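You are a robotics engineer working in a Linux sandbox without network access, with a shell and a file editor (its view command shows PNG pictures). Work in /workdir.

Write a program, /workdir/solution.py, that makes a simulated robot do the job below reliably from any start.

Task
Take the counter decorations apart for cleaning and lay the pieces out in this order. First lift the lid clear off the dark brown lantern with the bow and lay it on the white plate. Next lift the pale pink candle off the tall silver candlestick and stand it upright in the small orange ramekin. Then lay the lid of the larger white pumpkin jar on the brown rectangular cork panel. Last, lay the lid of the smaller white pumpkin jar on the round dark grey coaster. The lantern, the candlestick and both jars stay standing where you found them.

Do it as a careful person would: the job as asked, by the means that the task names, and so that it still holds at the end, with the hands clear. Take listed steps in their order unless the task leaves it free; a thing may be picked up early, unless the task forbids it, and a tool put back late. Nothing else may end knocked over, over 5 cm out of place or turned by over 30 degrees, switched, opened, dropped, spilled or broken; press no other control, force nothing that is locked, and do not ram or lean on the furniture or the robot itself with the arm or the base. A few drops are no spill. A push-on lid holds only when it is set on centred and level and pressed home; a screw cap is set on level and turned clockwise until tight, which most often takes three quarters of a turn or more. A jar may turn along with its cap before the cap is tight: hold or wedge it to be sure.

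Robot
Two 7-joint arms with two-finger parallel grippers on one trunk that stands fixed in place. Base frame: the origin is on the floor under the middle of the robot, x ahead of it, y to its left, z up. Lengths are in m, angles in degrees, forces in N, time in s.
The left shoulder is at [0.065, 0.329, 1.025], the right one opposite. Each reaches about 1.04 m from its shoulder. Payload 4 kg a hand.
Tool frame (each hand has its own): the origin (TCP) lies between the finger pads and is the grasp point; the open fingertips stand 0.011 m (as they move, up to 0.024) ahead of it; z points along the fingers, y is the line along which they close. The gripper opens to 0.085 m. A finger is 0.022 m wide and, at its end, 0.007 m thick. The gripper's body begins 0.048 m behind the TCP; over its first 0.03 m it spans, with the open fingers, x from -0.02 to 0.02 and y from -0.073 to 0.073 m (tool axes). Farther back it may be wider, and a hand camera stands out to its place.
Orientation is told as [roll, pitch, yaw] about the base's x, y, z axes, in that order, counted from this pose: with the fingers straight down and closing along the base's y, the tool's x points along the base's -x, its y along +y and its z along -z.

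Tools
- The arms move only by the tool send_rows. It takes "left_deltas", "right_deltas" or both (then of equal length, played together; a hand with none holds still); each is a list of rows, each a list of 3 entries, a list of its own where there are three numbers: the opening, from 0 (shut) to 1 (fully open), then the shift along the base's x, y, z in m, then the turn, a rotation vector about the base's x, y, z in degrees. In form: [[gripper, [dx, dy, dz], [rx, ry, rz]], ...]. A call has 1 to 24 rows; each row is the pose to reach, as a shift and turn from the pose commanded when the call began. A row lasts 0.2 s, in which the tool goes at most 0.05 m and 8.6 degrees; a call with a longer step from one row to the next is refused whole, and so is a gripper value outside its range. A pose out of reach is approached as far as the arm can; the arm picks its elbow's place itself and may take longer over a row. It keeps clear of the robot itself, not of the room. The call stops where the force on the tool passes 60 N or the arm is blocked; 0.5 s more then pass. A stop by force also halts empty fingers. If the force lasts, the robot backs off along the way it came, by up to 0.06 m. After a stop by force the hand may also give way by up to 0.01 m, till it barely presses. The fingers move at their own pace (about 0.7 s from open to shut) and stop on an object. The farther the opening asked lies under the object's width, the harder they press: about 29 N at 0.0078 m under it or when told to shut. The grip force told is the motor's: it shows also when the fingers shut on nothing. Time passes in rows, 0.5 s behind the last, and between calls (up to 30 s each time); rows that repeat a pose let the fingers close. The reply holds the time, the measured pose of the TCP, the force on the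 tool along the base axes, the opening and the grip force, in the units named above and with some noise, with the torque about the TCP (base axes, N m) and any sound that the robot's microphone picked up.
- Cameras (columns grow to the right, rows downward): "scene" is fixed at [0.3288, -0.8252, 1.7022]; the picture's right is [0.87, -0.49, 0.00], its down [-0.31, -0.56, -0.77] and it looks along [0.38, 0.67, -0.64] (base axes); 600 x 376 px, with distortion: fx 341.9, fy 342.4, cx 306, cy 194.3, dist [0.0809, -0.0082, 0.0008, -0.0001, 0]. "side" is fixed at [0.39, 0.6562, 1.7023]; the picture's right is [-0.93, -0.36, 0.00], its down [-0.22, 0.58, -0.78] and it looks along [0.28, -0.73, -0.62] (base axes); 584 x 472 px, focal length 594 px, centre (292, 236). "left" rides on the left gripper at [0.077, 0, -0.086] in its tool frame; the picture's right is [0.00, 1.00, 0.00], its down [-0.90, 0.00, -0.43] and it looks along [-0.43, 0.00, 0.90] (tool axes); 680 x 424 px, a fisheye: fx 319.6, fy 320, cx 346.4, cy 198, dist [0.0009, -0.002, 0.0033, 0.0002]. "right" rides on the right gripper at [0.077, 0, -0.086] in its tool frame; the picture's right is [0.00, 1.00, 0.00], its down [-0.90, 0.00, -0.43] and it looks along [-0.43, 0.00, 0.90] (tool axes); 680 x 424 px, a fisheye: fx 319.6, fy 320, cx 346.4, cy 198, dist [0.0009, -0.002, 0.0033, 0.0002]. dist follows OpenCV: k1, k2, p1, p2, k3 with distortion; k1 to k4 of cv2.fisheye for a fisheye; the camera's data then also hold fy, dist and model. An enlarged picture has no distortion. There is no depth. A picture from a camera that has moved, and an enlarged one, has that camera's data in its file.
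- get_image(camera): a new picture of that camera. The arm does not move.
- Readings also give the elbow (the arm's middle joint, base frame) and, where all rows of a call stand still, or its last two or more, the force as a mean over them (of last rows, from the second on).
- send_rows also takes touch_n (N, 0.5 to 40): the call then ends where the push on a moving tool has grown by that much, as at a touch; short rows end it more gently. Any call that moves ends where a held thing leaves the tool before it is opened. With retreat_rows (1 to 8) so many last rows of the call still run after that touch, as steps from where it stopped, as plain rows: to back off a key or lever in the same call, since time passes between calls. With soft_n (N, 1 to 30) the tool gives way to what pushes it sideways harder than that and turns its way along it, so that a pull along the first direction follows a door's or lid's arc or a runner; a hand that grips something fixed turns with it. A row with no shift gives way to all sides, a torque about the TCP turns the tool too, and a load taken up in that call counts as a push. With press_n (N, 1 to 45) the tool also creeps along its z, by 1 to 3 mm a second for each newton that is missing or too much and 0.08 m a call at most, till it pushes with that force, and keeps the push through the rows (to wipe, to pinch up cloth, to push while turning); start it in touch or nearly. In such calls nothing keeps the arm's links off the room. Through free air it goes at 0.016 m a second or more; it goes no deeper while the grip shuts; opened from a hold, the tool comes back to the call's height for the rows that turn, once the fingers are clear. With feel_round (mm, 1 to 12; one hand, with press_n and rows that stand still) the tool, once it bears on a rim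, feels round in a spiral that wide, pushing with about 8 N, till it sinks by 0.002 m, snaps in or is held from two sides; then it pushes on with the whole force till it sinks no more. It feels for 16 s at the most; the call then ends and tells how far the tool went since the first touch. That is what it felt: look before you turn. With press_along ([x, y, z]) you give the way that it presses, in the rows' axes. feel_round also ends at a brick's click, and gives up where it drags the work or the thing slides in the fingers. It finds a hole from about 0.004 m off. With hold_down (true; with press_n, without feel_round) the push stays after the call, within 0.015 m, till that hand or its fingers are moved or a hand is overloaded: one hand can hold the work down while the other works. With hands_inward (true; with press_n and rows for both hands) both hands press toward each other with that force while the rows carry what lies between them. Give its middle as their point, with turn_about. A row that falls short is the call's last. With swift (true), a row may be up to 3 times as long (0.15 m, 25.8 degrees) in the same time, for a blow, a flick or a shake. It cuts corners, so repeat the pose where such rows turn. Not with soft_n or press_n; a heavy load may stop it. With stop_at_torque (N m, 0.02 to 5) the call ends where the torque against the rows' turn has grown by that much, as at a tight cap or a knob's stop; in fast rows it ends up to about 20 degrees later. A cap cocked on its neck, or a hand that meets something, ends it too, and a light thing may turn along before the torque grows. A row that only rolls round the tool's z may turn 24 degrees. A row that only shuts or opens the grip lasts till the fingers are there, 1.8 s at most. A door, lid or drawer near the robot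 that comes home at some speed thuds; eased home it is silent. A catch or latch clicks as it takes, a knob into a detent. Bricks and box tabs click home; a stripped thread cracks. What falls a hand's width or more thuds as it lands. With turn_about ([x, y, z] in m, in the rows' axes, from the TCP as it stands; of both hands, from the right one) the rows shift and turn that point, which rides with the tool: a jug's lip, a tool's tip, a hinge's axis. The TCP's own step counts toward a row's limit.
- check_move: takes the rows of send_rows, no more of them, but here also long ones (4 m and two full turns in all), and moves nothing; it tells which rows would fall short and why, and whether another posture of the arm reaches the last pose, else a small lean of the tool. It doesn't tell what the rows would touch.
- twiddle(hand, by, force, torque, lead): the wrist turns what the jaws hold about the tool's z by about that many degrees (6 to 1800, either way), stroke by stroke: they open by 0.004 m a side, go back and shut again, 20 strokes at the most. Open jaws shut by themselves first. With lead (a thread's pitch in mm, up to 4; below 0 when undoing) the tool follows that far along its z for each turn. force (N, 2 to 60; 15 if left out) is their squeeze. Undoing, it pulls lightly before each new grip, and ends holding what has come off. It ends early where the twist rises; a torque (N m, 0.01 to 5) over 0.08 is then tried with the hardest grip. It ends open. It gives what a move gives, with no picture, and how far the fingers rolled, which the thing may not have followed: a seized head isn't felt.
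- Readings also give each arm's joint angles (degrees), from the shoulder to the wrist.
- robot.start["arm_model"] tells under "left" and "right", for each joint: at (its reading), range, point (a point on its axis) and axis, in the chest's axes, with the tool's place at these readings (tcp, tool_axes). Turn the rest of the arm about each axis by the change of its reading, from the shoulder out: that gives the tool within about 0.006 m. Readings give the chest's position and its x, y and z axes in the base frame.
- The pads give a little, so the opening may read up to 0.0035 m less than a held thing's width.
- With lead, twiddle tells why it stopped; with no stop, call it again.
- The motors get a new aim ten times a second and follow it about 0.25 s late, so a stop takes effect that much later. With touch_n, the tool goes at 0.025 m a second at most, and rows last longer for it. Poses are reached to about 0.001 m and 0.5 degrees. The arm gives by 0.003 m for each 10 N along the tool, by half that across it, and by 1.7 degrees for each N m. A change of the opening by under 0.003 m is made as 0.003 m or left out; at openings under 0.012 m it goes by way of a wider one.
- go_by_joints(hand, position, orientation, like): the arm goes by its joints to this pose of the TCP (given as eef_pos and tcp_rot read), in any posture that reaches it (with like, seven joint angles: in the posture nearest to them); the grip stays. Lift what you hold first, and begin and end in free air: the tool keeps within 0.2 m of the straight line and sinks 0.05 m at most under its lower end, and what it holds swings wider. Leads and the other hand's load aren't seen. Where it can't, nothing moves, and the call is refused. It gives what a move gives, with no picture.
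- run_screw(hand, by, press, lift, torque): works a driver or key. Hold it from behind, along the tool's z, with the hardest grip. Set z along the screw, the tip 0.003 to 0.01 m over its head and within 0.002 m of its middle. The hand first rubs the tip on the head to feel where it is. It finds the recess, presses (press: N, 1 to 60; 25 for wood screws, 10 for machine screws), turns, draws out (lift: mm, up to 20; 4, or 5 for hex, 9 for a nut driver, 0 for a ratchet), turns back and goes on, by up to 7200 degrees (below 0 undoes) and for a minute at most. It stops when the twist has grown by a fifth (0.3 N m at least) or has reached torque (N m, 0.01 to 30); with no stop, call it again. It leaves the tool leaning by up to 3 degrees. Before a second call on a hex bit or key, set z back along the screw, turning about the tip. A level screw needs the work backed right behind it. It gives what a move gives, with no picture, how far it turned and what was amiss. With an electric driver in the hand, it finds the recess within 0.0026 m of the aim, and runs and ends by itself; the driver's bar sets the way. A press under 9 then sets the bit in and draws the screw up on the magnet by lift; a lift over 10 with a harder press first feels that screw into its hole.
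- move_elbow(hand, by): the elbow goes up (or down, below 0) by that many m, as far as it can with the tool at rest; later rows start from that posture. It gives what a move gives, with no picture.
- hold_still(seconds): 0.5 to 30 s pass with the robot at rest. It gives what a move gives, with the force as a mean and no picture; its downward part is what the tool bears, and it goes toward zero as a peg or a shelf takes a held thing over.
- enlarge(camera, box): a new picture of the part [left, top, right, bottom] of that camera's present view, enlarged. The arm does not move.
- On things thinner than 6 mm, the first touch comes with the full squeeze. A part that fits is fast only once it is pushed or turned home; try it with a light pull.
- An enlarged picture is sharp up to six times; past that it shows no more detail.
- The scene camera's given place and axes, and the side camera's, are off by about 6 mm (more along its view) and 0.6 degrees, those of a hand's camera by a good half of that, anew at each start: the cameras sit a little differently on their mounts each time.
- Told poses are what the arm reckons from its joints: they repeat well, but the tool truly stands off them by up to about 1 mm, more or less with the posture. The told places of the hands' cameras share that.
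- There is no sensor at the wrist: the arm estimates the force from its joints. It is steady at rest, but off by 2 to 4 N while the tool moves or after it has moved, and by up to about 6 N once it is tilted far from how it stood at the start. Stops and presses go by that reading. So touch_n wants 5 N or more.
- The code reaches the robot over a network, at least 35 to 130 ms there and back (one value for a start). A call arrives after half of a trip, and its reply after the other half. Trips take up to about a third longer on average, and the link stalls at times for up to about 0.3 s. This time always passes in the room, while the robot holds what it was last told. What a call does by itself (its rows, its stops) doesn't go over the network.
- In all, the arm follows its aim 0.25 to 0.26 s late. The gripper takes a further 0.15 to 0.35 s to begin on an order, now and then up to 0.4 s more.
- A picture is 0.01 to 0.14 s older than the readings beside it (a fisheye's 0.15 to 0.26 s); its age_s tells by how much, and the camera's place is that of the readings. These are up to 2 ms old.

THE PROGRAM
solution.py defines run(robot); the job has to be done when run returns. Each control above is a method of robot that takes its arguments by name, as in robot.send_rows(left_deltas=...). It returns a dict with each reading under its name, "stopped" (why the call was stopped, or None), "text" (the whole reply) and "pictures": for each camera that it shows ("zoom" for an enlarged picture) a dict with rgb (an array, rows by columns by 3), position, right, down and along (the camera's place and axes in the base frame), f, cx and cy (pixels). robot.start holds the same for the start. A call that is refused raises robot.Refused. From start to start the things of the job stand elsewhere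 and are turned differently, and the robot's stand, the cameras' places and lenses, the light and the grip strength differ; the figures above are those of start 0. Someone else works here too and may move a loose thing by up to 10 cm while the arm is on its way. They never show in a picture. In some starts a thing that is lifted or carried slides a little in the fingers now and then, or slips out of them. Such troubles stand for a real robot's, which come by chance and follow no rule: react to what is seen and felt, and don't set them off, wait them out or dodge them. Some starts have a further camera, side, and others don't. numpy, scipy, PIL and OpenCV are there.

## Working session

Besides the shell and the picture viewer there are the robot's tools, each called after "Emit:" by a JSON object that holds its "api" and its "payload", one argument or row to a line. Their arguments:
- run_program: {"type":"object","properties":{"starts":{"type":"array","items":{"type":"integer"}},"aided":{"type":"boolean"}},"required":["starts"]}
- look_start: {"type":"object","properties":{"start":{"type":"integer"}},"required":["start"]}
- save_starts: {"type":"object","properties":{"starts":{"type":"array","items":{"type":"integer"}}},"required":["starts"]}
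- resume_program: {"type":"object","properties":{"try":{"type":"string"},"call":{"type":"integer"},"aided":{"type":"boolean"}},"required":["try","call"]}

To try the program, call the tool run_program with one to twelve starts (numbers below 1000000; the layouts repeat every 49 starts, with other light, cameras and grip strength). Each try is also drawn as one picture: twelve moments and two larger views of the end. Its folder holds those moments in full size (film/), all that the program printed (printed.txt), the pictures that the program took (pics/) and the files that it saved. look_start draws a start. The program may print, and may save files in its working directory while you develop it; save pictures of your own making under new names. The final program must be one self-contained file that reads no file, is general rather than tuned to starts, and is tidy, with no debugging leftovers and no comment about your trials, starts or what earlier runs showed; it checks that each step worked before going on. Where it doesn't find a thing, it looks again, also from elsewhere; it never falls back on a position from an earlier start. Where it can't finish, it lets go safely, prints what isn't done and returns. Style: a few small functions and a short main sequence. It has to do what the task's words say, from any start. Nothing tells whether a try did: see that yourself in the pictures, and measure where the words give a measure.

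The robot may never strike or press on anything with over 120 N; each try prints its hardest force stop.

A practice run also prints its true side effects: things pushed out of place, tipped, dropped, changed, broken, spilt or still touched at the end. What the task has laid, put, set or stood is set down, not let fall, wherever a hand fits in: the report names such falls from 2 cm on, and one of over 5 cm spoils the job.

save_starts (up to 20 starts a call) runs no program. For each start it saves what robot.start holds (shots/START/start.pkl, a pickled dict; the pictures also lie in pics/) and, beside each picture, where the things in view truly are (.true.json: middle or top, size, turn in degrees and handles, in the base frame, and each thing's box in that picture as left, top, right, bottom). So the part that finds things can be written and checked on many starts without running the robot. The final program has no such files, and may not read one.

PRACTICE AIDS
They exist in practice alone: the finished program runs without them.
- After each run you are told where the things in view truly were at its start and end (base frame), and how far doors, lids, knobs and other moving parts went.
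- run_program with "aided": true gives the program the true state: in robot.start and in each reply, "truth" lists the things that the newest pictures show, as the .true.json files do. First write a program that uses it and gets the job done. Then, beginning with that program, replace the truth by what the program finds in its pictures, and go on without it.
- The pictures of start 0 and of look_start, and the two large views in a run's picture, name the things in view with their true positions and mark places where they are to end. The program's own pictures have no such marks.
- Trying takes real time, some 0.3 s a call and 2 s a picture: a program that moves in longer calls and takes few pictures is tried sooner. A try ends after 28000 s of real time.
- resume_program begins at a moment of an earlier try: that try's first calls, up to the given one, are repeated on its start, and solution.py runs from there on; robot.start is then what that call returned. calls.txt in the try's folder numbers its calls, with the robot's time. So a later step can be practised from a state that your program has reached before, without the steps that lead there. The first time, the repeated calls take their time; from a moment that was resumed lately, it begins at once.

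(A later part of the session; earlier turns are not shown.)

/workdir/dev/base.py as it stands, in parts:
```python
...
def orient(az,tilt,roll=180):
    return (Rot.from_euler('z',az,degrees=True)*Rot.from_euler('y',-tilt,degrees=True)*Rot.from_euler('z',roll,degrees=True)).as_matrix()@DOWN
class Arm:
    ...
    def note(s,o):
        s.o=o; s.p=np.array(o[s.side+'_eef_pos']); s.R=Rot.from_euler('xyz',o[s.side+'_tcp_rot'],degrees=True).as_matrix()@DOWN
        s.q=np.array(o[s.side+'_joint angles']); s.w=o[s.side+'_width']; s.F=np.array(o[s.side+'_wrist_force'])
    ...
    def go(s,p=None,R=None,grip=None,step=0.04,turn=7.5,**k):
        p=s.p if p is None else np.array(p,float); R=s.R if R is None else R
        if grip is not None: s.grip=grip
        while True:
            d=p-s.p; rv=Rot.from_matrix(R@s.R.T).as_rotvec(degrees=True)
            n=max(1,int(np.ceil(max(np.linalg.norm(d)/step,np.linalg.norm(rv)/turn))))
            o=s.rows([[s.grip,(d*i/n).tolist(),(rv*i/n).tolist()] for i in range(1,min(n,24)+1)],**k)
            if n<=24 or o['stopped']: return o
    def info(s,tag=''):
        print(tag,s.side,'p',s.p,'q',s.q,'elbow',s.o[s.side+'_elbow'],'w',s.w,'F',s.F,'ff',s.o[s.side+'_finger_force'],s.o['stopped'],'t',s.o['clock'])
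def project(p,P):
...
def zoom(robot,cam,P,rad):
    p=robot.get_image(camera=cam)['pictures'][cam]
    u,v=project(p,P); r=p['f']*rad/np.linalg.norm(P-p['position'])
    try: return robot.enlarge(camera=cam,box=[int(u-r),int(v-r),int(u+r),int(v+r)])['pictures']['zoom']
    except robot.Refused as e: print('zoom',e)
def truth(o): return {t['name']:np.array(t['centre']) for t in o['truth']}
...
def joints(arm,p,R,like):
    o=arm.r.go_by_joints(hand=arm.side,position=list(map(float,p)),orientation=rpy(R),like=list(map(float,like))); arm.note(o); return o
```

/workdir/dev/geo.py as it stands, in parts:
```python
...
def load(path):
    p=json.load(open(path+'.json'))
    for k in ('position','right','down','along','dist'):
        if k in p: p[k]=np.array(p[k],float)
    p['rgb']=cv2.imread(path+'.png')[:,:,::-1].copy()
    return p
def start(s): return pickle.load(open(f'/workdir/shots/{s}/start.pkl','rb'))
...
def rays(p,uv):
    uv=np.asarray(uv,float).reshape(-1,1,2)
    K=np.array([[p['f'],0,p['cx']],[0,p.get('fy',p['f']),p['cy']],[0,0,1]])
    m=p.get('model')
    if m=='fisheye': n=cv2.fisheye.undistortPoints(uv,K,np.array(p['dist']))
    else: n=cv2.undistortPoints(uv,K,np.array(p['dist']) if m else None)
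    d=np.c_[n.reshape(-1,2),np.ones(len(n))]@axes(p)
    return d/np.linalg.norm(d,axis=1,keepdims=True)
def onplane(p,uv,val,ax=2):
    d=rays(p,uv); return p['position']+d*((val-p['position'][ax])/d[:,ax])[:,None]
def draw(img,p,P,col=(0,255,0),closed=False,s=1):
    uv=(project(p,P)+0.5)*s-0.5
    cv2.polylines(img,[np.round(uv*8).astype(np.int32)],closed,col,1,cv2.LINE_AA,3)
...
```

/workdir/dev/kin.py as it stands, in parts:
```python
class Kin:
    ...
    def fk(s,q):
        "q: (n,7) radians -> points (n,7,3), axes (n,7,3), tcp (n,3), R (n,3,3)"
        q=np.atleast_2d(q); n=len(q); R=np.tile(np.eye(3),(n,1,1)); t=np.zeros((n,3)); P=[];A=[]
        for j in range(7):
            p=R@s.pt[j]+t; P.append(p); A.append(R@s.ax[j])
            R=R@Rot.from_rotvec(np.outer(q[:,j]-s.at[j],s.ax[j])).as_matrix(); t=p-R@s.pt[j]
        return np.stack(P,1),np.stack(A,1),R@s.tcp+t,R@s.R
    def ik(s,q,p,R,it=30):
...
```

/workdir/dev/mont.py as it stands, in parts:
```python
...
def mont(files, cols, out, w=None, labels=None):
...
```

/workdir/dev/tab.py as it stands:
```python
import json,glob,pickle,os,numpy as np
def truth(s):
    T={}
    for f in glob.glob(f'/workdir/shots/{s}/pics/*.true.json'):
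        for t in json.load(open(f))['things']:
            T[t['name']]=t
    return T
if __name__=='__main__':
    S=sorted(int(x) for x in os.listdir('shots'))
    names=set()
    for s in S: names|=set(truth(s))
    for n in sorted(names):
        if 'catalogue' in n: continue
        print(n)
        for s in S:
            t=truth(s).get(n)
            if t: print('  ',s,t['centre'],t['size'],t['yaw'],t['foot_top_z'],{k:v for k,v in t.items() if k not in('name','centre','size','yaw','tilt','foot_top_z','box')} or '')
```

View /workdir/dev/m1.png

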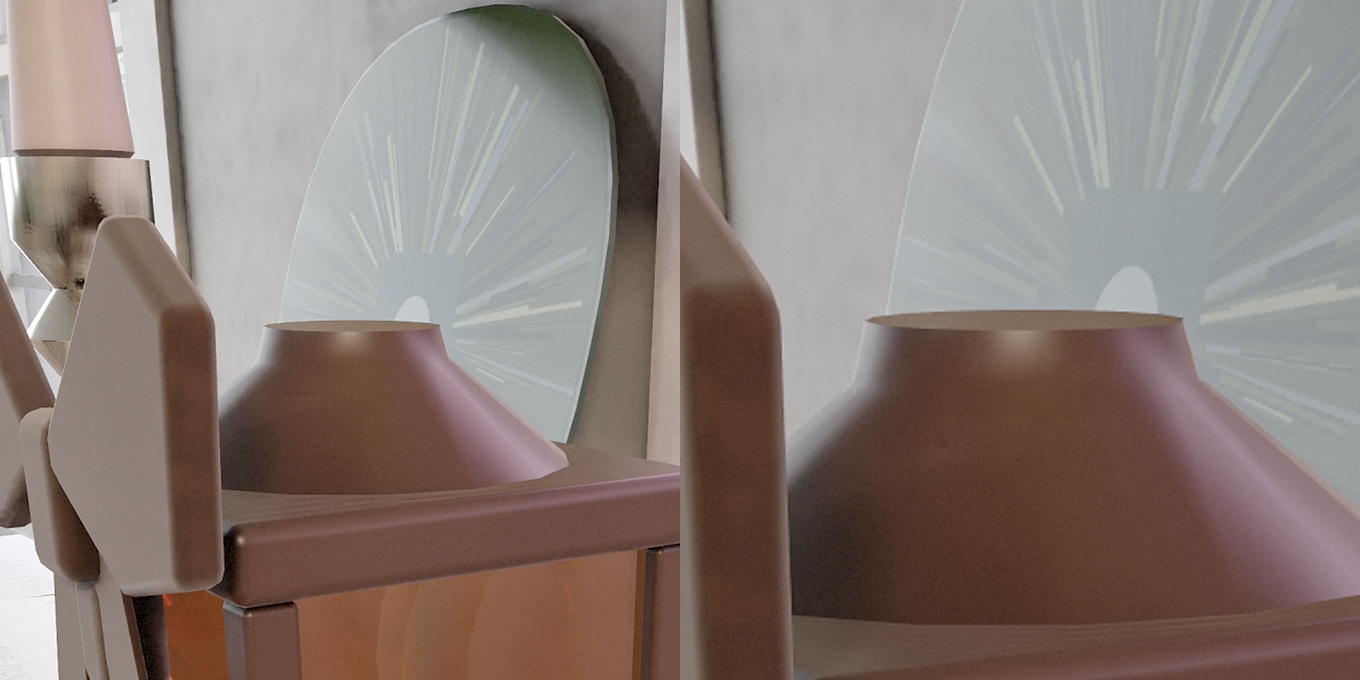

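```bash
cd /workdir; python3 - <<'E'
import sys; sys.path.insert(0,'dev')
exec(open('dev/base.py').read())
from geo import *; from mont import mont
def rect(path,p0,R,u,v,ur,vr,ppm=2200):
    p=load(path)
    U,V=np.meshgrid(np.arange(ur[0],ur[1],1/ppm),np.arange(vr[1],vr[0],-1/ppm))
    P=np.array(p0)+U[...,None]*R[:,u]+V[...,None]*R[:,v]
    uv=project(p,P).astype(np.float32)
    im=cv2.remap(p['rgb'][:,:,::-1],uv[...,0],uv[...,1],cv2.INTER_CUBIC)
    im=(255*(im/255.)**0.6).astype(np.uint8)
    for x in np.arange(np.ceil(ur[0]/.02)*.02,ur[1],.02):
        c=int((x-ur[0])*ppm); im[::3,c]=(0,255,0) if abs(round(x*100))%10 else (0,0,255)
    for y in np.arange(np.ceil(vr[0]/.02)*.02,vr[1],.02):
        c=int((vr[1]-y)*ppm); im[min(c,len(im)-1),::3]=(0,255,0) if abs(round(y*100))%10 else (0,0,255)
    return im
a=rect('runs/005_start2/pics/014_right',[0.4504,0.3014,1.2494],orient(0,90),2,0,(-0.4,0.04),(-0.11,0.11))
b=rect('runs/004_start2/pics/021_zoom',[0.6808,-0.1806,1.1488],orient(0,80),2,0,(-0.4,0.04),(-0.11,0.11))
c=rect('runs/004_start2/pics/023_zoom',[0.6808,-0.1806,1.1488],orient(0,80),2,1,(-0.4,0.04),(-0.11,0.11))
d=rect('runs/005_start2/pics/017_right',[0.45,0.3009,1.2498],orient(0,90,90),2,1,(-0.4,0.04),(-0.11,0.11))
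mont([a,b,c,d],2,'dev/m1.png')
E
```

```text
(no output)
```

View /workdir/dev/m1.png

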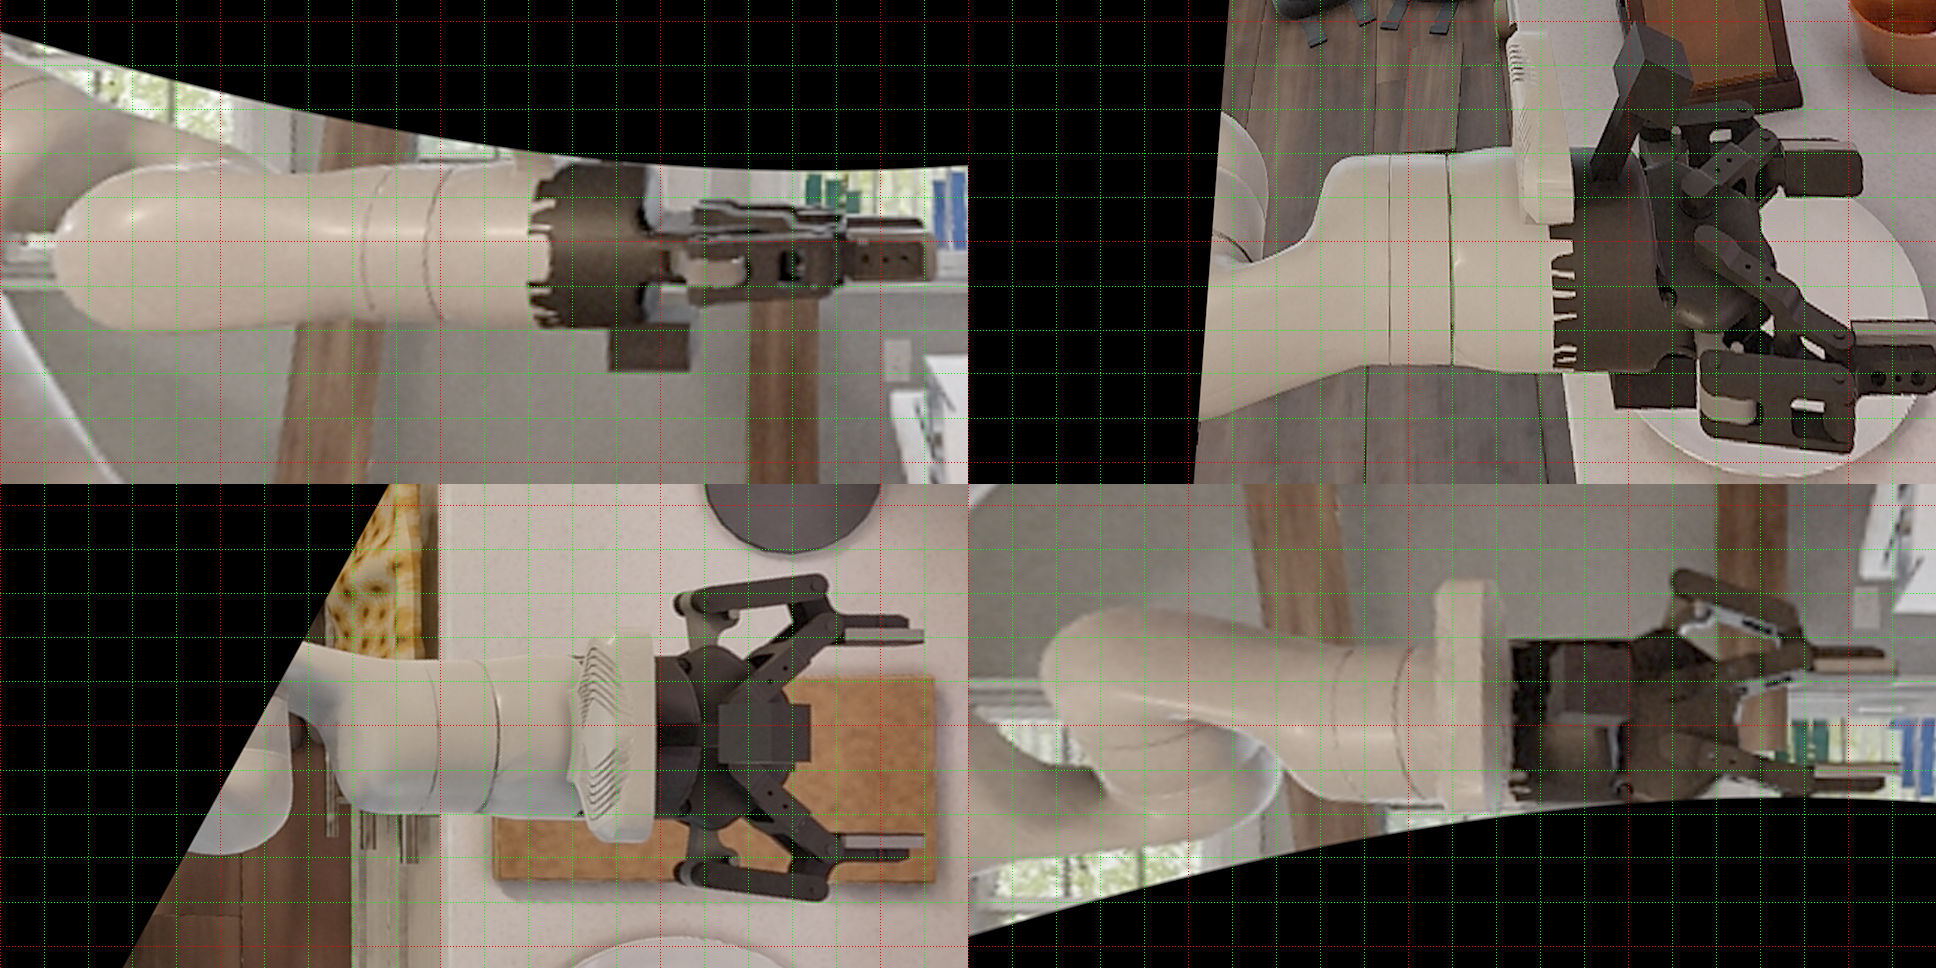

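```bash
cd /workdir; python3 - <<'E'
import sys; sys.path.insert(0,'dev')
from geo import *; from mont import mont
np.set_printoptions(precision=3,suppress=True)
def tri(obs):
    A=np.zeros((3,3));b=np.zeros(3)
    for p,uv,off in obs:
        d=rays(p,[uv])[0]; M=np.eye(3)-np.outer(d,d); A+=M; b+=M@(p['position']-np.r_[off,0])
    return np.linalg.solve(A,b)
r31=load('runs/005_start2/pics/031_right'); s2=start(2)['pictures']; s1=start(1)['pictures']; s5=start(5)['pictures']; s0=start(0)['pictures']; s4=start(4)['pictures']
L2=(.67,.25); L1=(.62,.15); L0=(.67,.15)
print('jar top',tri([(r31,(201,92),L2),(s2['scene'],(189,52),L2),(s1['side'],(49,411),L1),(s2['side'],(297,137),L2)]))
print('vase top',tri([(r31,(341,52),L2),(s0['side'],(16,243),L0),(s5['side'],(320,115),L0),(s0['scene'],(335,98),L0)]))
ims=[]
for p in (load('runs/005_start2/pics/028_right'),load('runs/005_start2/pics/022_right'),s2['side'],s0['side']):
    L=L2 if p is not s0['side'] else L0
    im=cv2.resize(p['rgb'][:,:,::-1],None,fx=1.5,fy=1.5)
    y=np.linspace(-1,1.2,60)
    for x,z,c in ((.11,1.41,(0,255,0)),(.47,.915,(255,0,0)),(-.165,.915,(0,0,255)),(.47,1.41,(0,255,255))):
        P=np.c_[0*y+x+L[0],y,0*y+z]; P=P[(P-p['position'])@p['along']>0.15]
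        draw(im,p,P,c,s=1.5)
    ims.append(im)
mont(ims,2,'dev/m1.png')
E
```

```text
jar top [0.198 0.208 1.078]
vase top [0.342 0.02  1.153]
```

View /workdir/dev/m1.png

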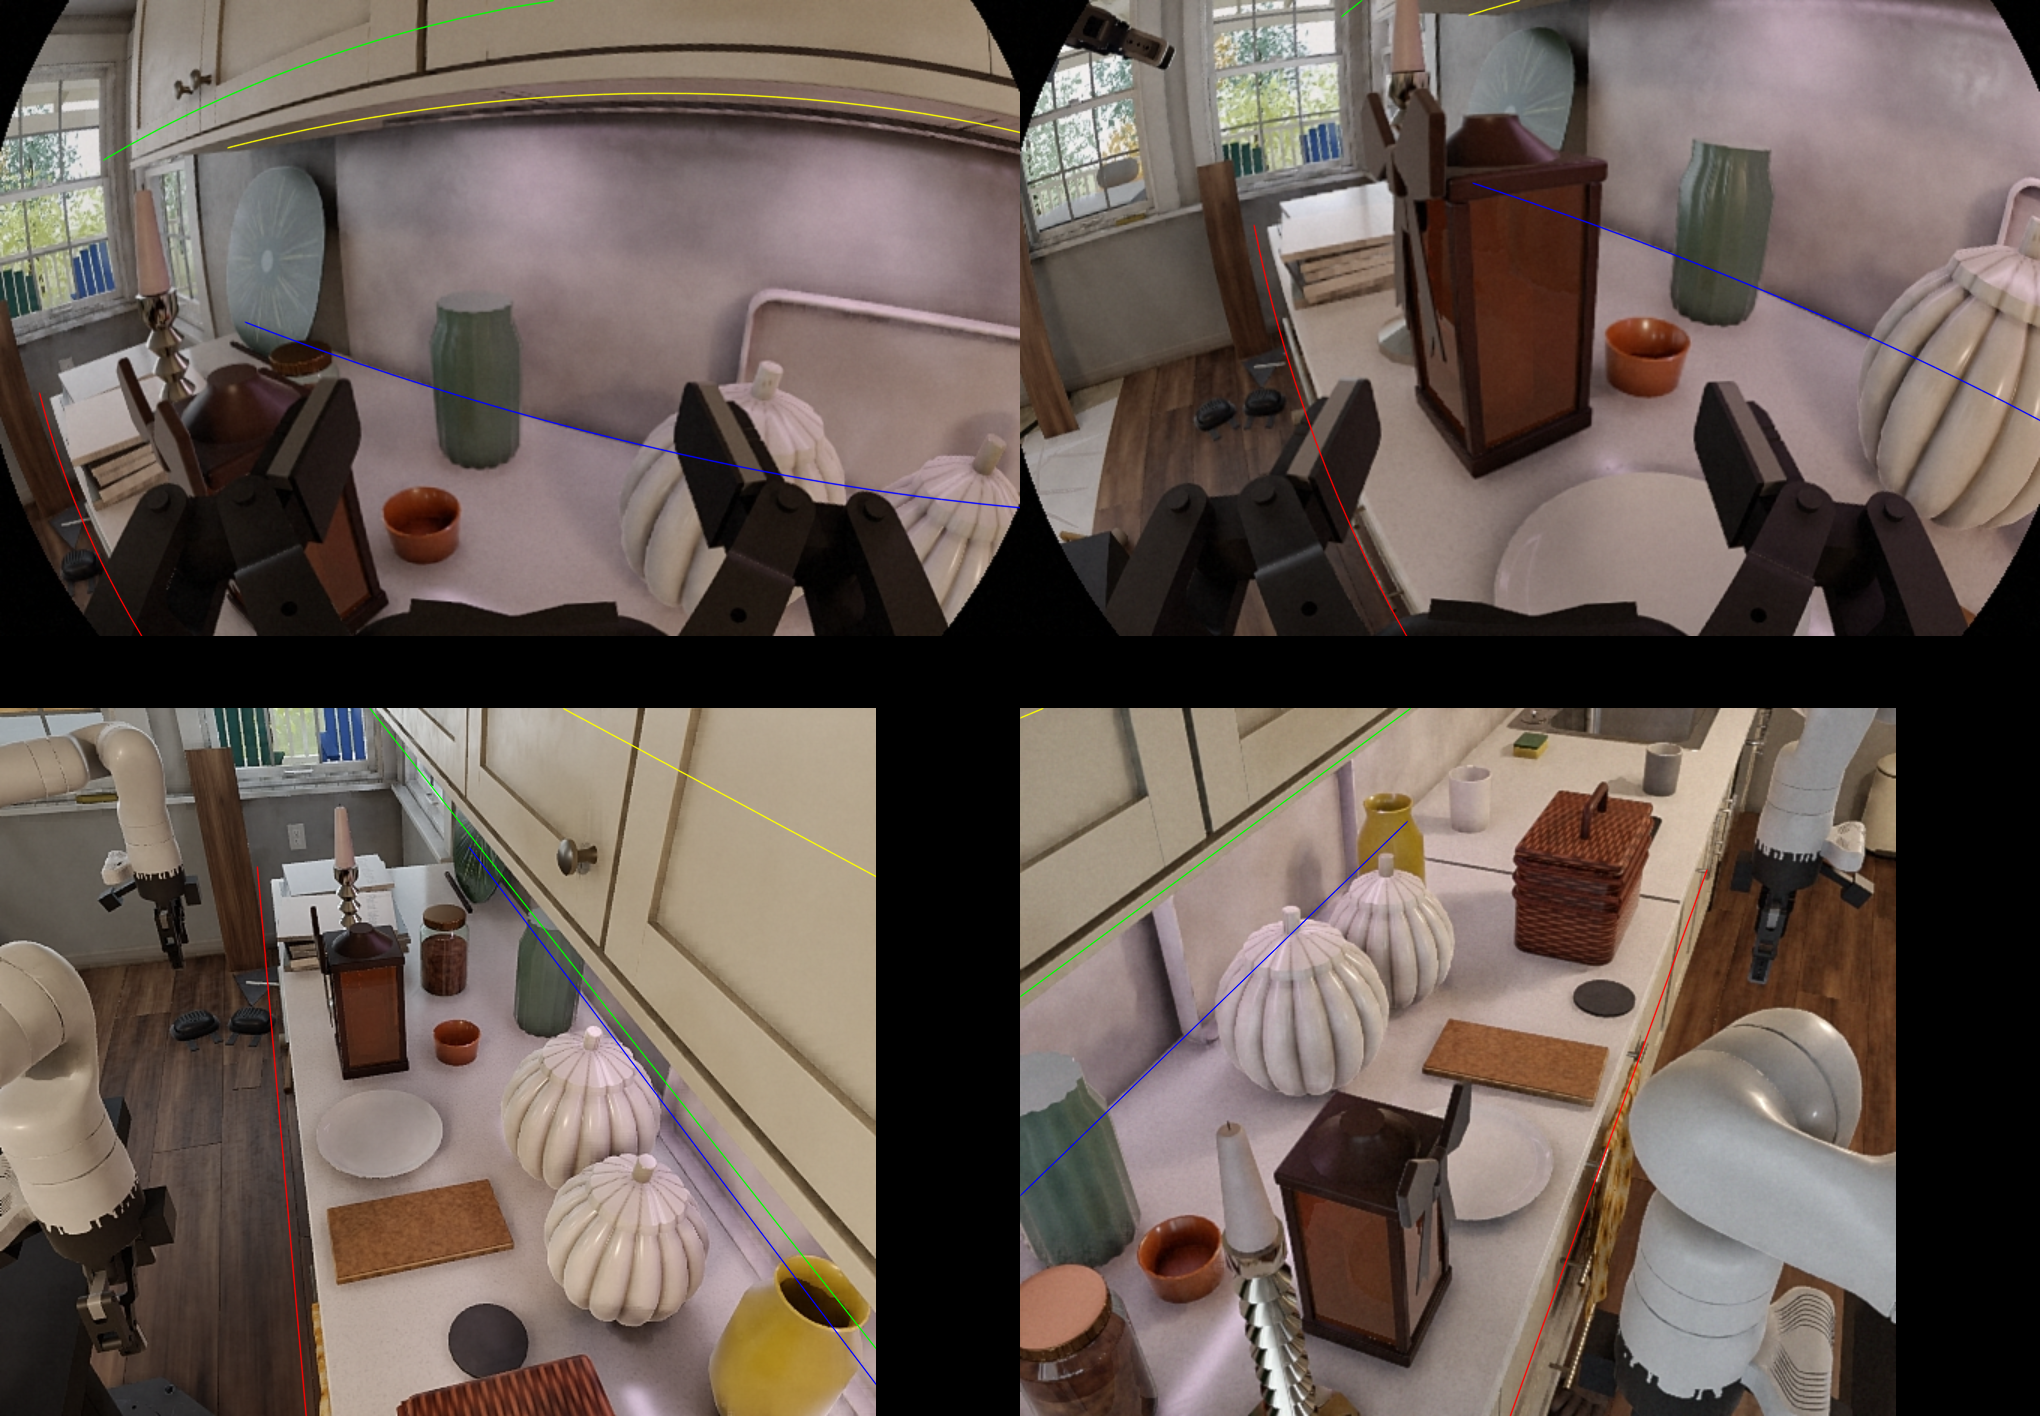

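```bash
cd /workdir; python3 - <<'E'
import sys; sys.path.insert(0,'dev')
from geo import *
np.set_printoptions(precision=3,suppress=True)
r=load('runs/005_start2/pics/028_right'); s2=start(2)['pictures']; s0=start(0)['pictures']; s5=start(5)['pictures']
def fit(obs):
    A=[];b=[]
    for p,uv in obs:
        d=rays(p,[uv])[0]; o=p['position']-[0.67,0,0]
        n=np.array([d[2],-d[0]]); n/=np.linalg.norm(n); A.append(n); b.append(n@o[[0,2]])
    A=np.array(A);b=np.array(b); x=np.linalg.lstsq(A,b,rcond=None)[0]; print(x,A@x-b)
fit([(r,(600/1.5,86/1.5)),(r,(300/1.5,122/1.5)),(r,(900/1.5,93/1.5)),(s2['side'],(700/1.5,(1110-708)/1.5)),(s0['side'],((1200-1020)/1.5,(875-708)/1.5)),(s5['scene'],(300,50))])
print(onplane(s2['side'],[(300/1.5,(1150-708)/1.5)],0.915),onplane(s0['side'],[((1640-1020)/1.5,(1015-708)/1.5)],0.915))
E
```

```text
[0.151 1.366] [-0.003  0.     0.001  0.002  0.003 -0.005]
[[0.533 0.027 0.915]] [[ 0.524 -0.471  0.915]]
```

```bash
cd /workdir; cat > dev/feas.py <<'E'
import sys; sys.path.insert(0,'dev')
exec(open('dev/base.py').read())
from tab import truth as tr
np.set_printoptions(precision=3,suppress=True,linewidth=170)
def box(P,lo,hi):
    d=np.maximum(np.array(lo)-P,P-np.array(hi)); return np.linalg.norm(np.maximum(d,0),axis=-1)+np.minimum(d.max(-1),0)
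def cyl(P,c,r,z0,z1):
    d=np.stack([np.hypot(P[...,0]-c[0],P[...,1]-c[1])-r,np.maximum(z0-P[...,2],P[...,2]-z1)],-1); return np.linalg.norm(np.maximum(d,0),axis=-1)+np.minimum(d.max(-1),0)
def sdf(P,L):
    P=P-np.r_[L,0]
    D=[box(P,[-.14,-3,0],[1,3,.915]),box(P,[.135,-3,1.366],[1,3,3]),box(P,[.45,-3,0],[1,3,3]),
       box(P,[-.06,-.06,.9],[.06,.06,1.132]),box(P,[-.077,-.075,1.0],[-.06,.075,1.2]),
       cyl(P,(0,.17),.022,.9,1.215),cyl(P,(0,.17),.062,.9,.94),cyl(P,(.2,.208),.045,.9,1.08),cyl(P,(.342,.02),.055,.9,1.155),
       np.linalg.norm(P-[.26,-.33,1.01],axis=-1)-.115,cyl(P,(.26,-.33),.067,.9,1.13),cyl(P,(.26,-.33),.01,.9,1.161),
       np.linalg.norm(P-[.23,-.545,1.0],axis=-1)-.097,cyl(P,(.23,-.545),.058,.9,1.11),cyl(P,(.23,-.545),.01,.9,1.141),
       box(P,[-.14,.31,.9],[.15,.6,1.0]),box(P,[-.08,-.97,.9],[.1,-.71,1.1]),cyl(P,(.31,-.73),.058,.9,1.136)]
    return np.min(D,0)
def hand(w):
    S=[(0,s*(w/2+.006),z,.012) for s in(-1,1) for z in (.012,-.008)]+[(0,s*(w/2+.012),-.032,.022) for s in (-1,1)]+[(0,s*.043,z,.022) for s in(-1,1) for z in(-.06,-.08)]
    S+=[(0,0,z,.039) for z in(-.09,-.12,-.15,-.18,-.21,-.24)]+[(0,0,-.275,.048),(0,0,-.309,.052),(-.04,0,-.103,.022),(.075,0,-.095,.021),(.052,-.027,-.148,.023),(.052,.027,-.148,.023)]
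    return np.array(S)
def score(side,p,R,L,w=.04,reach=.722):
    "p (n,3) R (n,3,3): best clearance over swivel"
    S=hand(w); P=p[:,None]+np.einsum('nij,kj->nki',R,S[:,:3]); c=(sdf(P,L)-S[:,3]).min(1)
    sh=np.array([.06,.33 if side=='left' else -.33,1.025]); W=p-.309*R[:,:,2]; v=W-sh; d=np.linalg.norm(v,axis=1); u=v/d[:,None]
    a=(.4208**2-.3143**2+d*d)/(2*d); h=np.sqrt(np.maximum(.4208**2-a*a,0))
    up=np.array([0,0,1])-u*u[:,2:3]; up/=np.linalg.norm(up,axis=1)[:,None]; sd=np.cross(u,up)
    best=np.full(len(p),-1.)
    for s in np.radians([0,-30,30,-60,60]):
        E=sh+u*a[:,None]+h[:,None]*(np.cos(s)*up+np.sin(s)*sd)
        P=np.stack([E+(W-E)*t for t in np.linspace(0,.85,7)],1); cc=(sdf(P,L)-.047).min(1)
        q6=np.degrees(np.arccos(np.clip(((W-E)*R[:,:,2]).sum(1)/.3143,-1,1)))
        best=np.maximum(best,np.where(q6<110,cc,-1))
    return np.where((d<reach)&(d>.26),np.minimum(c,best),-1)
if __name__=='__main__':
    AZ=np.arange(-90,91,5); TI=np.arange(10,91,10)
    for s in range(36):
        T=tr(s); L=np.array(T['lantern lid']['centre'][:2]); r=np.array(T['orange ramekin']['centre'][:2])
        out=f'{s:2d} {L} {r-L} '
        for side in('left','right'):
            res=[]
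            for t in TI:
                R=np.array([orient(a,t) for a in AZ])
                c=np.min([score(side,np.tile(np.r_[r,z],(len(AZ),1)),R,L) for z in(.992,1.02,1.05)],0)
                k=np.min([score(side,np.tile(np.r_[L+[0,.17],z],(len(AZ),1)),R,L) for z in(1.286,1.31)],0)
                i=c.argmax(); res.append((c[i],t,AZ[i],k.max()>0.01))
            d=[x for x in res if x[3]]
            out+=' | %s any %3.0f t%d a%3d'%(side[0],max(res)[0]*1000,*max(res)[1:3])+(' direct %3.0f t%d a%3d'%(max(d)[0]*1000,*max(d)[1:3]) if d else ' direct none       ')
        print(out)
E
python3 dev/feas.py
```

```text
 0 [0.67 0.15] [0.212 0.037]  | l any  10 t70 a-50 direct  10 t70 a-50 | r any  33 t80 a 60 direct  33 t80 a 60
 1 [0.62 0.15] [ 0.356 -0.106]  | l any  15 t90 a 15 direct  15 t90 a 15 | r any  28 t70 a 15 direct  28 t70 a 15
 2 [0.67 0.25] [ 0.156 -0.027]  | l any  11 t80 a-75 direct  11 t80 a-75 | r any  14 t80 a 70 direct  14 t90 a 70
 3 [0.62 0.2 ] [ 0.206 -0.068]  | l any  51 t50 a 40 direct  51 t50 a 40 | r any  57 t50 a 55 direct  53 t70 a 50
 4 [0.62 0.15] [ 0.169 -0.082]  | l any  28 t70 a 45 direct  28 t70 a 45 | r any  51 t50 a 70 direct  44 t70 a 60
 5 [0.67 0.15] [0.163 0.082]  | l any   2 t30 a-10 direct   2 t30 a-10 | r any   4 t90 a 70 direct   4 t90 a 70
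 6 [0.62 0.2 ] [ 0.334 -0.134]  | l any  16 t80 a  0 direct  16 t80 a  0 | r any  16 t80 a  0 direct  16 t80 a  0
 7 [0.67 0.25] [ 0.147 -0.067]  | l any  14 t90 a 55 direct  14 t90 a 55 | r any  31 t80 a 70 direct  15 t90 a 60
 8 [0.67 0.25] [ 0.285 -0.13 ]  | l any  18 t80 a  5 direct  18 t80 a  5 | r any  13 t90 a 10 direct  13 t90 a 10
 9 [0.67 0.25] [ 0.288 -0.133]  | l any  20 t80 a  0 direct  20 t80 a  0 | r any   9 t90 a 10 direct   9 t90 a 10
10 [0.62 0.2 ] [ 0.216 -0.033]  | l any  49 t70 a 50 direct  49 t70 a 50 | r any  50 t60 a 50 direct  49 t70 a 50
11 [0.62 0.2 ] [0.152 0.021]  | l any  14 t50 a-75 direct  14 t50 a-75 | r any   9 t70 a 75 direct   9 t70 a 75
12 [0.62 0.2 ] [0.149 0.076]  | l any  22 t20 a-30 direct  10 t40 a-60 | r any   5 t80 a 75 direct   5 t80 a 75
13 [0.67 0.2 ] [0.154 0.019]  | l any  10 t70 a-70 direct  10 t70 a-70 | r any   5 t80 a 70 direct   5 t80 a 70
14 [0.67 0.2 ] [ 0.162 -0.058]  | l any  13 t80 a 50 direct  13 t80 a 50 | r any  34 t70 a 70 direct  31 t80 a 70
15 [0.62 0.2 ] [0.165 0.03 ]  | l any  19 t50 a-65 direct  19 t50 a-65 | r any  22 t70 a 75 direct  22 t70 a 75
16 [0.62 0.15] [ 0.29  -0.105]  | l any  33 t80 a 10 direct  33 t80 a 10 | r any  38 t60 a 10 direct  37 t70 a 10
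17 [0.62 0.2 ] [0.165 0.003]  | l any  19 t60 a-70 direct  19 t60 a-70 | r any  22 t70 a 75 direct  22 t70 a 75
18 [0.62 0.2 ] [ 0.191 -0.027]  | l any  31 t70 a 55 direct  31 t70 a 55 | r any  42 t60 a 65 direct  41 t70 a 65
19 [0.62 0.15] [ 0.191 -0.014]  | l any  25 t30 a-40 direct  25 t30 a-40 | r any  45 t60 a 70 direct  38 t70 a 65
20 [0.62 0.2 ] [ 0.196 -0.099]  | l any  53 t40 a 30 direct  53 t40 a 30 | r any  53 t40 a 30 direct  46 t70 a 35
21 [0.62 0.2 ] [ 0.327 -0.146]  | l any   7 t80 a -5 direct   7 t80 a -5 | r any   7 t80 a -5 direct   7 t80 a -5
22 [0.62 0.15] [ 0.338 -0.15 ]  | l any   0 t90 a  0 direct   0 t90 a  0 | r any   6 t90 a -5 direct   6 t90 a -5
23 [0.62 0.15] [ 0.176 -0.017]  | l any  20 t60 a-70 direct  20 t60 a-70 | r any  36 t60 a 75 direct  30 t70 a 70
24 [0.62 0.2 ] [ 0.172 -0.139]  | l any  49 t40 a 10 direct  49 t40 a 10 | r any  49 t40 a 10 direct  45 t70 a 20
25 [0.62 0.2 ] [ 0.206 -0.131]  | l any  42 t70 a 10 direct  42 t70 a 10 | r any  42 t70 a 10 direct  42 t70 a 10
26 [0.62 0.2 ] [0.196 0.   ]  | l any  33 t60 a 55 direct  33 t60 a 55 | r any  43 t70 a 65 direct  43 t70 a 65
27 [0.62 0.2 ] [ 0.194 -0.124]  | l any  47 t60 a 15 direct  47 t60 a 15 | r any  47 t40 a 10 direct  43 t70 a 15
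28 [0.62 0.2 ] [ 0.225 -0.065]  | l any  59 t60 a 40 direct  59 t60 a 40 | r any  59 t60 a 40 direct  53 t70 a 40
29 [0.62 0.2 ] [0.179 0.068]  | l any  19 t30 a 45 direct  19 t30 a 45 | r any  24 t80 a 70 direct  24 t80 a 70
30 [0.62 0.2 ] [0.192 0.066]  | l any  27 t70 a 65 direct  27 t70 a 65 | r any  27 t80 a 65 direct  27 t80 a 65
31 [0.67 0.2 ] [0.194 0.048]  | l any  16 t30 a-20 direct  16 t30 a-20 | r any  14 t90 a 60 direct  14 t90 a 60
32 [0.62 0.2 ] [0.164 0.016]  | l any  18 t50 a-70 direct  18 t50 a-70 | r any  21 t70 a 75 direct  21 t70 a 75
33 [0.62 0.2 ] [ 0.26  -0.125]  | l any  29 t70 a  5 direct  29 t70 a  5 | r any  29 t70 a  5 direct  29 t70 a  5
34 [0.62 0.2 ] [0.212 0.069]  | l any  29 t80 a 60 direct  29 t80 a 60 | r any  29 t80 a 60 direct  29 t80 a 60
35 [0.62 0.2 ] [ 0.138 -0.023]  | l any   7 t60 a-85 direct   7 t60 a-85 | r any   7 t90 a 80 direct   7 t90 a 80
```

```bash
cd /workdir; cat > dev/t2.py <<'E'
import sys; sys.path.insert(0,'dev')
exec(open('dev/base.py').read()); exec(open('dev/kin.py').read())
import geo
np.set_printoptions(precision=3,suppress=True,linewidth=160)
st=geo.start(2)
seqs=[('right',[[43.3,-29.3,16.2,104.2,32.,59.8,-30.7],[130.9,-69.6,58.,106.6,28.6,42.2,28.9],[146.4,-55.6,102.4,129.,17.7,-41.8,41.9],[153.,-37.3,103.2,122.,-8.3,-59.9,42.8],[161.5,-27.4,127.7,92.2,-29.6,2.1,52.9]]),
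('left',[[-43.7,-28.4,-15.8,103.3,-32.2,60.1,31.6],[46.7,-20.4,22.3,142.1,-38.6,-43.7,38.5],[-7.9,-28.1,-12.8,144.8,-8.2,-26.8,1.3],[-40.8,-33.6,-23.8,144.8,38.1,-34.4,43.6],[15.3,-33.1,19.,113.3,6.6,38.3,4.1]]),
('right',[[-109.5,-4.8,-99.6,90.,-4.4,89.,-80.],[-117.1,-3.7,-108.3,89.9,-3.4,89.2,8.5],[-119.8,20.9,-142.6,90.2,27.3,69.,-21.7],[-140.5,-19.,-157.,117.1,152.3,35.5,-167.4]])]
for side,Q in seqs:
    k=Kin(st,side); Q=np.radians(Q); P,A,t,R=k.fk(Q)
    for i in range(len(Q)-1):
        q=Q[i:i+1]; rv=Rot.from_matrix(R[i+1]@R[i].T).as_rotvec()
        for s in np.linspace(0,1,30):
            q,e=k.ik(q,t[i]+(t[i+1]-t[i])*s,Rot.from_rotvec(rv*s).as_matrix()@R[i],4)
        print(side,np.degrees(q[0]).round(),k.fk(q)[0][0,3],' real',np.degrees(Q[i+1]).round(),P[i+1,3])
E
python3 dev/t2.py
```

```text
right [131. -70.  58. 107.  29.  42.  29.] [ 0.324 -0.621  1.176]  real [131. -70.  58. 107.  29.  42.  29.] [ 0.323 -0.621  1.177]
right [148. -50. 109. 129.  25. -44.  31.] [ 0.337 -0.487  1.301]  real [146. -56. 102. 129.  18. -42.  42.] [ 0.353 -0.509  1.268]
right [153. -37. 103. 122.  -8. -60.  43.] [ 0.289 -0.432  1.363]  real [153. -37. 103. 122.  -8. -60.  43.] [ 0.289 -0.432  1.363]
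right [161. -27. 128.  92. -27.   2.  50.] [ 0.245 -0.376  1.401]  real [162. -27. 128.  92. -30.   2.  53.] [ 0.244 -0.375  1.401]
left [ 36. -19.  15. 142. -34. -41.  32.] [-0.047  0.413  1.423]  real [ 47. -20.  22. 142. -39. -44.  38.] [-0.035  0.439  1.42 ]
left [ 41. -28.  10. 145. -51. -43.  48.] [-0.084  0.464  1.397]  real [ -8. -28. -13. 145.  -8. -27.   1.] [-0.138  0.308  1.395]
left [-32. -32. -21. 145.  28. -31.  55.] [-0.132  0.218  1.382]  real [-41. -34. -24. 145.  38. -34.  44.] [-0.122  0.181  1.374]
left [ 15. -33.  19. 113.   6.  38.   5.] [-0.158  0.392  1.379]  real [ 15. -33.  19. 113.   7.  38.   4.] [-0.158  0.396  1.379]
right [-119.   -3. -111.   90.   -3.   89.    8.] [ 0.063 -0.297  1.445]  real [-117.   -4. -108.   90.   -3.   89.    8.] [ 0.063 -0.294  1.444]
right [-118.   21. -142.   90.   28.   69.  -23.] [-0.025 -0.453  1.418]  real [-120.   21. -143.   90.   27.   69.  -22.] [-0.027 -0.449  1.419]
right [-146.  -18. -164.  117.  150.   37. -164.] [ 0.161 -0.241  1.424]  real [-140.  -19. -157.  117.  152.   36. -167.] [ 0.156 -0.228  1.422]
```

```bash
cd /workdir; cat > dev/e1.py <<'E'
def tt(o,n):
    for t in o['truth']:
        if t['name']==n: print('   ',n,t['centre'],'tilt',t['tilt'],'yaw',t['yaw'],t['foot_top_z'])
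def run(robot):
    T=truth(robot.start); L=T['lantern lid']; Z=np.array([0,0,1.])
    a=Arm(robot,'left'); b=Arm(robot,'right')
    joints(a,[0.40,0.33,1.27],orient(0,50),[45,-26,21,103,31,56,-29]); a.info()
    joints(b,[0.40,-0.33,1.27],orient(0,50),[45,-26,21,103,31,56,-29]); b.info()
    b.go([0.45,-0.1,1.22],orient(45,65)); b.info()
    g=np.array([L[0]-0.002,L[1],1.1705+0.0253])
    a.go(g+0.07*Z,orient(0,25),grip=0.7); a.info(); robot.get_image(camera='left')
    a.go(g,step=0.01); a.go(g); a.info()
    zoom(robot,'right',L+[0,0,0.02],0.05)
    a.go(grip=0); a.info('shut'); o=robot.hold_still(seconds=0.5); a.note(o); a.info()
    zoom(robot,'right',L+[0,0,0.02],0.05)
    a.go(g+0.02*Z,step=0.005); o=robot.hold_still(seconds=1); a.note(o); a.info('lift'); 
    zoom(robot,'right',L+[0,0,0.02],0.08); tt(robot.get_image(camera='left'),'lantern lid')
    a.go(g+0.08*Z,step=0.02); a.info(); tt(robot.get_image(camera='right'),'lantern lid')
    b.go([0.42,-0.25,1.22],orient(35,60))
    P=T['side plate']; h=np.r_[P[:2],g[2]+0.08]
    a.go(h); a.info(); tt(robot.get_image(camera='left'),'lantern lid')
    a.go(np.r_[P[:2],0.935+0.075]); a.info()
    o=a.go(np.r_[P[:2],0.915+0.06],step=0.002,touch_n=6); a.info('touch'); print(o['text'][-200:]); tt(robot.get_image(camera='right'),'lantern lid')
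    a.go(grip=0.7); a.info(); a.go(a.p+0.15*Z); tt(robot.get_image(camera='left'),'lantern lid')
    a.go([0.40,0.45,1.27],orient(0,50)); a.info()
    # candle
    C=T['mauve cone candle']; g=np.r_[C[:2],1.288]; R=orient(50,85)
    b.go([0.45,0.1,1.29],R,grip=0.7); b.info(); robot.get_image(camera='right')
    b.go(g-0.08*R[:,2]); b.info(); robot.get_image(camera='right')
    b.go(g,step=0.015); b.info(); robot.get_image(camera='right')
    b.go(grip=0); b.info('shut'); tt(robot.get_image(camera='right'),'mauve cone candle')
    b.go(g+0.015*Z,step=0.005); b.info(); tt(robot.get_image(camera='right'),'mauve cone candle')
    b.go([L[0]-0.0,L[1]-0.15,1.30]); b.info(); robot.get_image(camera='right')
    r=T['orange ramekin']; R=orient(45,80); e=np.r_[r[:2],1.06]
    b.go(e-0.12*R[:,2]+0.1*Z,R); b.info(); robot.get_image(camera='right')
    b.go(e); b.info(); robot.get_image(camera='right')
    b.go(np.r_[r[:2],1.005]); 
    o=b.go(np.r_[r[:2],0.985],step=0.001,touch_n=5); b.info('touch'); tt(robot.get_image(camera='right'),'mauve cone candle')
    b.go(grip=0.55); b.go(b.p-0.06*R[:,2]+0.04*Z,step=0.02); tt(robot.get_image(camera='right'),'mauve cone candle')
    b.go([L[0]-0.05,L[1]-0.25,1.22]); b.info()
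    for n,t,top in (('large pumpkin jar lid','blistered cork panel',0.93),('small pumpkin jar lid','slate coaster',0.922)):
        P=T[n]; R=orient(0,65); g=P+[0,0,0.0305-0.004]-0.006*R[:,2]
        b.go(g-0.1*R[:,2]+0.02*Z,R,grip=0.6); b.info(); robot.get_image(camera='right')
        b.go(g,step=0.015); b.info(); robot.get_image(camera='right')
        b.go(grip=0); b.info('shut'); tt(robot.get_image(camera='right'),n)
        b.go(g+0.03*Z,step=0.005); o=robot.hold_still(seconds=1); b.note(o); b.info('lift'); tt(robot.get_image(camera='right'),n)
        Q=T[t]; off=g-P
        b.go(np.r_[Q[:2]+off[:2],g[2]+0.03]); b.info(); robot.get_image(camera='right')
        b.go(np.r_[Q[:2]+off[:2],top+0.07]); b.info(); robot.get_image(camera='right')
        b.go(np.r_[Q[:2]+off[:2],top+0.05],step=0.001,touch_n=6); b.info('touch'); tt(robot.get_image(camera='right'),n)
        b.go(grip=0.6); b.go(b.p+0.2*Z); tt(robot.get_image(camera='right'),n)
    b.go([0.40,-0.33,1.27],orient(0,50)); b.info()
E
cat dev/base.py dev/e1.py > solution.py
```

```text
(no output)
```

Emit:
{"api": "run_program", "payload": {
  "starts": [3],
  "aided": true
}}

```text
start 3: the program ran to its end; ended at 125 s after 90 calls; force stops 0; side effects: lantern was pushed out of place; picture: runs/006_start3/film.png
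truly, at the start (base frame, m): lantern lid middle [0.62, 0.2, 1.154], turned -90.0 degrees; side plate middle [0.6, -0.02, 0.925], turned -90.0 degrees; mauve cone candle middle [0.62, 0.37, 1.265], turned -90.0 degrees; orange ramekin middle [0.826, 0.132, 0.938], turned 0.0 degrees; large pumpkin jar lid middle [0.88, -0.13, 1.131], turned -90.0 degrees; blistered cork panel middle [0.62, -0.21, 0.922], turned 0.0 degrees; small pumpkin jar lid middle [0.85, -0.345, 1.111], turned -90.0 degrees; slate coaster middle [0.569, -0.355, 0.918], turned -169.0 degrees; silver candlestick middle [0.62, 0.37, 1.065], turned -90.0 degrees; brown candle lantern middle [0.612, 0.2, 1.057], turned -90.0 degrees; sewing basket lid middle [0.629, -0.64, 1.094], turned to -0.0 degrees (shut 0.0, open 100.0); home catalogue middle [0.618, 0.643, 0.991], turned -96.0 degrees; home catalogue middle [0.619, 0.624, 0.952], turned -86.0 degrees; home catalogue middle [0.63, 0.633, 0.979], turned -90.0 degrees; home catalogue middle [0.632, 0.626, 0.967], turned -89.0 degrees; wicker sewing basket middle [0.63, -0.64, 0.997], turned -90.0 degrees
truly, at the end (base frame, m): lantern lid middle [0.603, -0.019, 0.952], turned -90.0 degrees; side plate middle [0.6, -0.02, 0.925], turned -90.0 degrees; mauve cone candle middle [0.822, 0.128, 0.969], turned -93.0 degrees; orange ramekin middle [0.826, 0.132, 0.938], turned 0.0 degrees; large pumpkin jar lid middle [0.62, -0.207, 0.961], turned -90.0 degrees; blistered cork panel middle [0.62, -0.21, 0.922], turned 0.0 degrees; small pumpkin jar lid middle [0.57, -0.353, 0.953], turned -89.0 degrees; slate coaster middle [0.569, -0.354, 0.918], turned -169.0 degrees; silver candlestick middle [0.62, 0.37, 1.065], turned -90.0 degrees;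 brown candle lantern middle [0.566, 0.24, 1.057], turned -135.0 degrees; lantern candle middle [0.572, 0.233, 0.991], turned -146.0 degrees; home catalogue middle [0.618, 0.643, 0.991], turned -96.0 degrees; home catalogue middle [0.63, 0.633, 0.979], turned -90.0 degrees; home catalogue middle [0.632, 0.626, 0.967], turned -89.0 degrees; home catalogue middle [0.619, 0.624, 0.952], turned -86.0 degrees; sewing basket lid middle [0.629, -0.64, 1.094], turned to -0.0 degrees (shut 0.0, open 100.0)
truly, parts that move: sewing basket lid turns from 0 (shut) to 100 (open) degrees: -0 at the start, -0 to -0 on the way, -0 at the end; baking cabinet top drawer slides from 0 (shut) to 420 (open) mm: 0 at the start, 0 to 0 on the way, 0 at the end
.0401, -0.2279, 1.4329] w 0.0221 F [-2.7  1.2 -3.1] ff 31.1 None t 90.6
 right p [ 0.6149 -0.2111  0.9992] q [ 69.3  35.6  65.  133.2   9.8 -34.7 -40.9] elbow [0.1571, -0.1, 1.3641] w 0.0221 F [-3.   2.5 -2.3] ff 30.9 None t 92.2
touch right p [ 0.6151 -0.2101  0.996 ] q [ 68.9  36.1  64.4 133.3   9.4 -35.4 -41.2] elbow [0.159, -0.0981, 1.361] w 0.0221 F [-2.1  1.3 -0.3] ff 31.1 stopped in row 7 (right hand): the force on the tool changed by as much as was asked; the commanded pose now lies on the row's line, as far along as the tool got t 94.4
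    large pumpkin jar lid [0.621, -0.208, 0.966] tilt 5 yaw -89.0 [0.929, 1.002]
    large pumpkin jar lid [0.62, -0.207, 0.961] tilt 0 yaw -90.0 [0.93, 0.991]
 right p [ 0.754  -0.3448  1.2026] q [ -0.2  15.7   2.6  92.5 -21.4   6.9  21.5] elbow [0.1741, -0.3359, 1.4301] w 0.0507 F [-2.8  2.4 -1.6] ff 0.1 None t 100.9
 right p [ 0.8439 -0.3445  1.1395] q [ -2.4  30.3  -1.1  82.1 -21.3   2.4  22.2] elbow [0.2721, -0.3439, 1.3879] w 0.0507 F [-2.1  1.3 -1.4] ff 0.0 None t 103.2
shut right p [ 0.8442 -0.3445  1.1412] q [ -2.7  30.3  -1.5  82.1 -21.4   2.2  22.1] elbow [0.2719, -0.345, 1.3881] w 0.0232 F [-1.9  0.1  1.2] ff 30.7 None t 105.2
    small pumpkin jar lid [0.851, -0.341, 1.111] tilt 1 yaw -89.0 [1.08, 1.143]
lift right p [ 0.8444 -0.3444  1.1679] q [  0.   28.9   2.8  78.9 -21.2   7.2  20.6] elbow [0.264, -0.335, 1.393] w 0.0221 F [-1.8  1.5 -3.4] ff 31.1 None t 108.6
    small pumpkin jar lid [0.851, -0.343, 1.137] tilt 5 yaw -89.0 [1.101, 1.173]
 right p [ 0.5634 -0.3557  1.1701] q [-137.     9.5 -133.4  123.7   -4.3   -2.3   11.8] elbow [0.0012, -0.363, 1.4412] w 0.0221 F [-2.5  2.3 -2.8] ff 31.0 None t 112.4
 right p [ 0.5638 -0.3549  0.9933] q [-43.7  27.1 -48.6 143.7 -12.9 -50.4  25.9] elbow [0.19, -0.4649, 1.402] w 0.0221 F [-2.6  2.4 -2.7] ff 30.8 None t 115.9
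touch right p [ 0.5639 -0.355   0.9879] q [-42.9  28.5 -48.  144.1 -12.6 -52.   26.1] elbow [0.1991, -0.4689, 1.3969] w 0.0221 F [-2.7  1.8 -0.7] ff 31.0 stopped in row 9 (right hand): the force on the tool changed by as much as was asked; the commanded pose now lies on the row's line, as far along as the tool got t 118.4
    small pumpkin jar lid [0.57, -0.353, 0.957] tilt 5 yaw -89.0 [0.921, 0.993]
    small pumpkin jar lid [0.57, -0.353, 0.953] tilt 0 yaw -89.0 [0.922, 0.983]
 right p [ 0.4001 -0.3299  1.2694] q [-149.7   29.8 -165.7  104.9   22.3   56.   -18.9] elbow [-0.129, -0.4191, 1.391] w 0.0507 F [-2.4  1.9 -1.1] ff 0.1 None t 125.0
```

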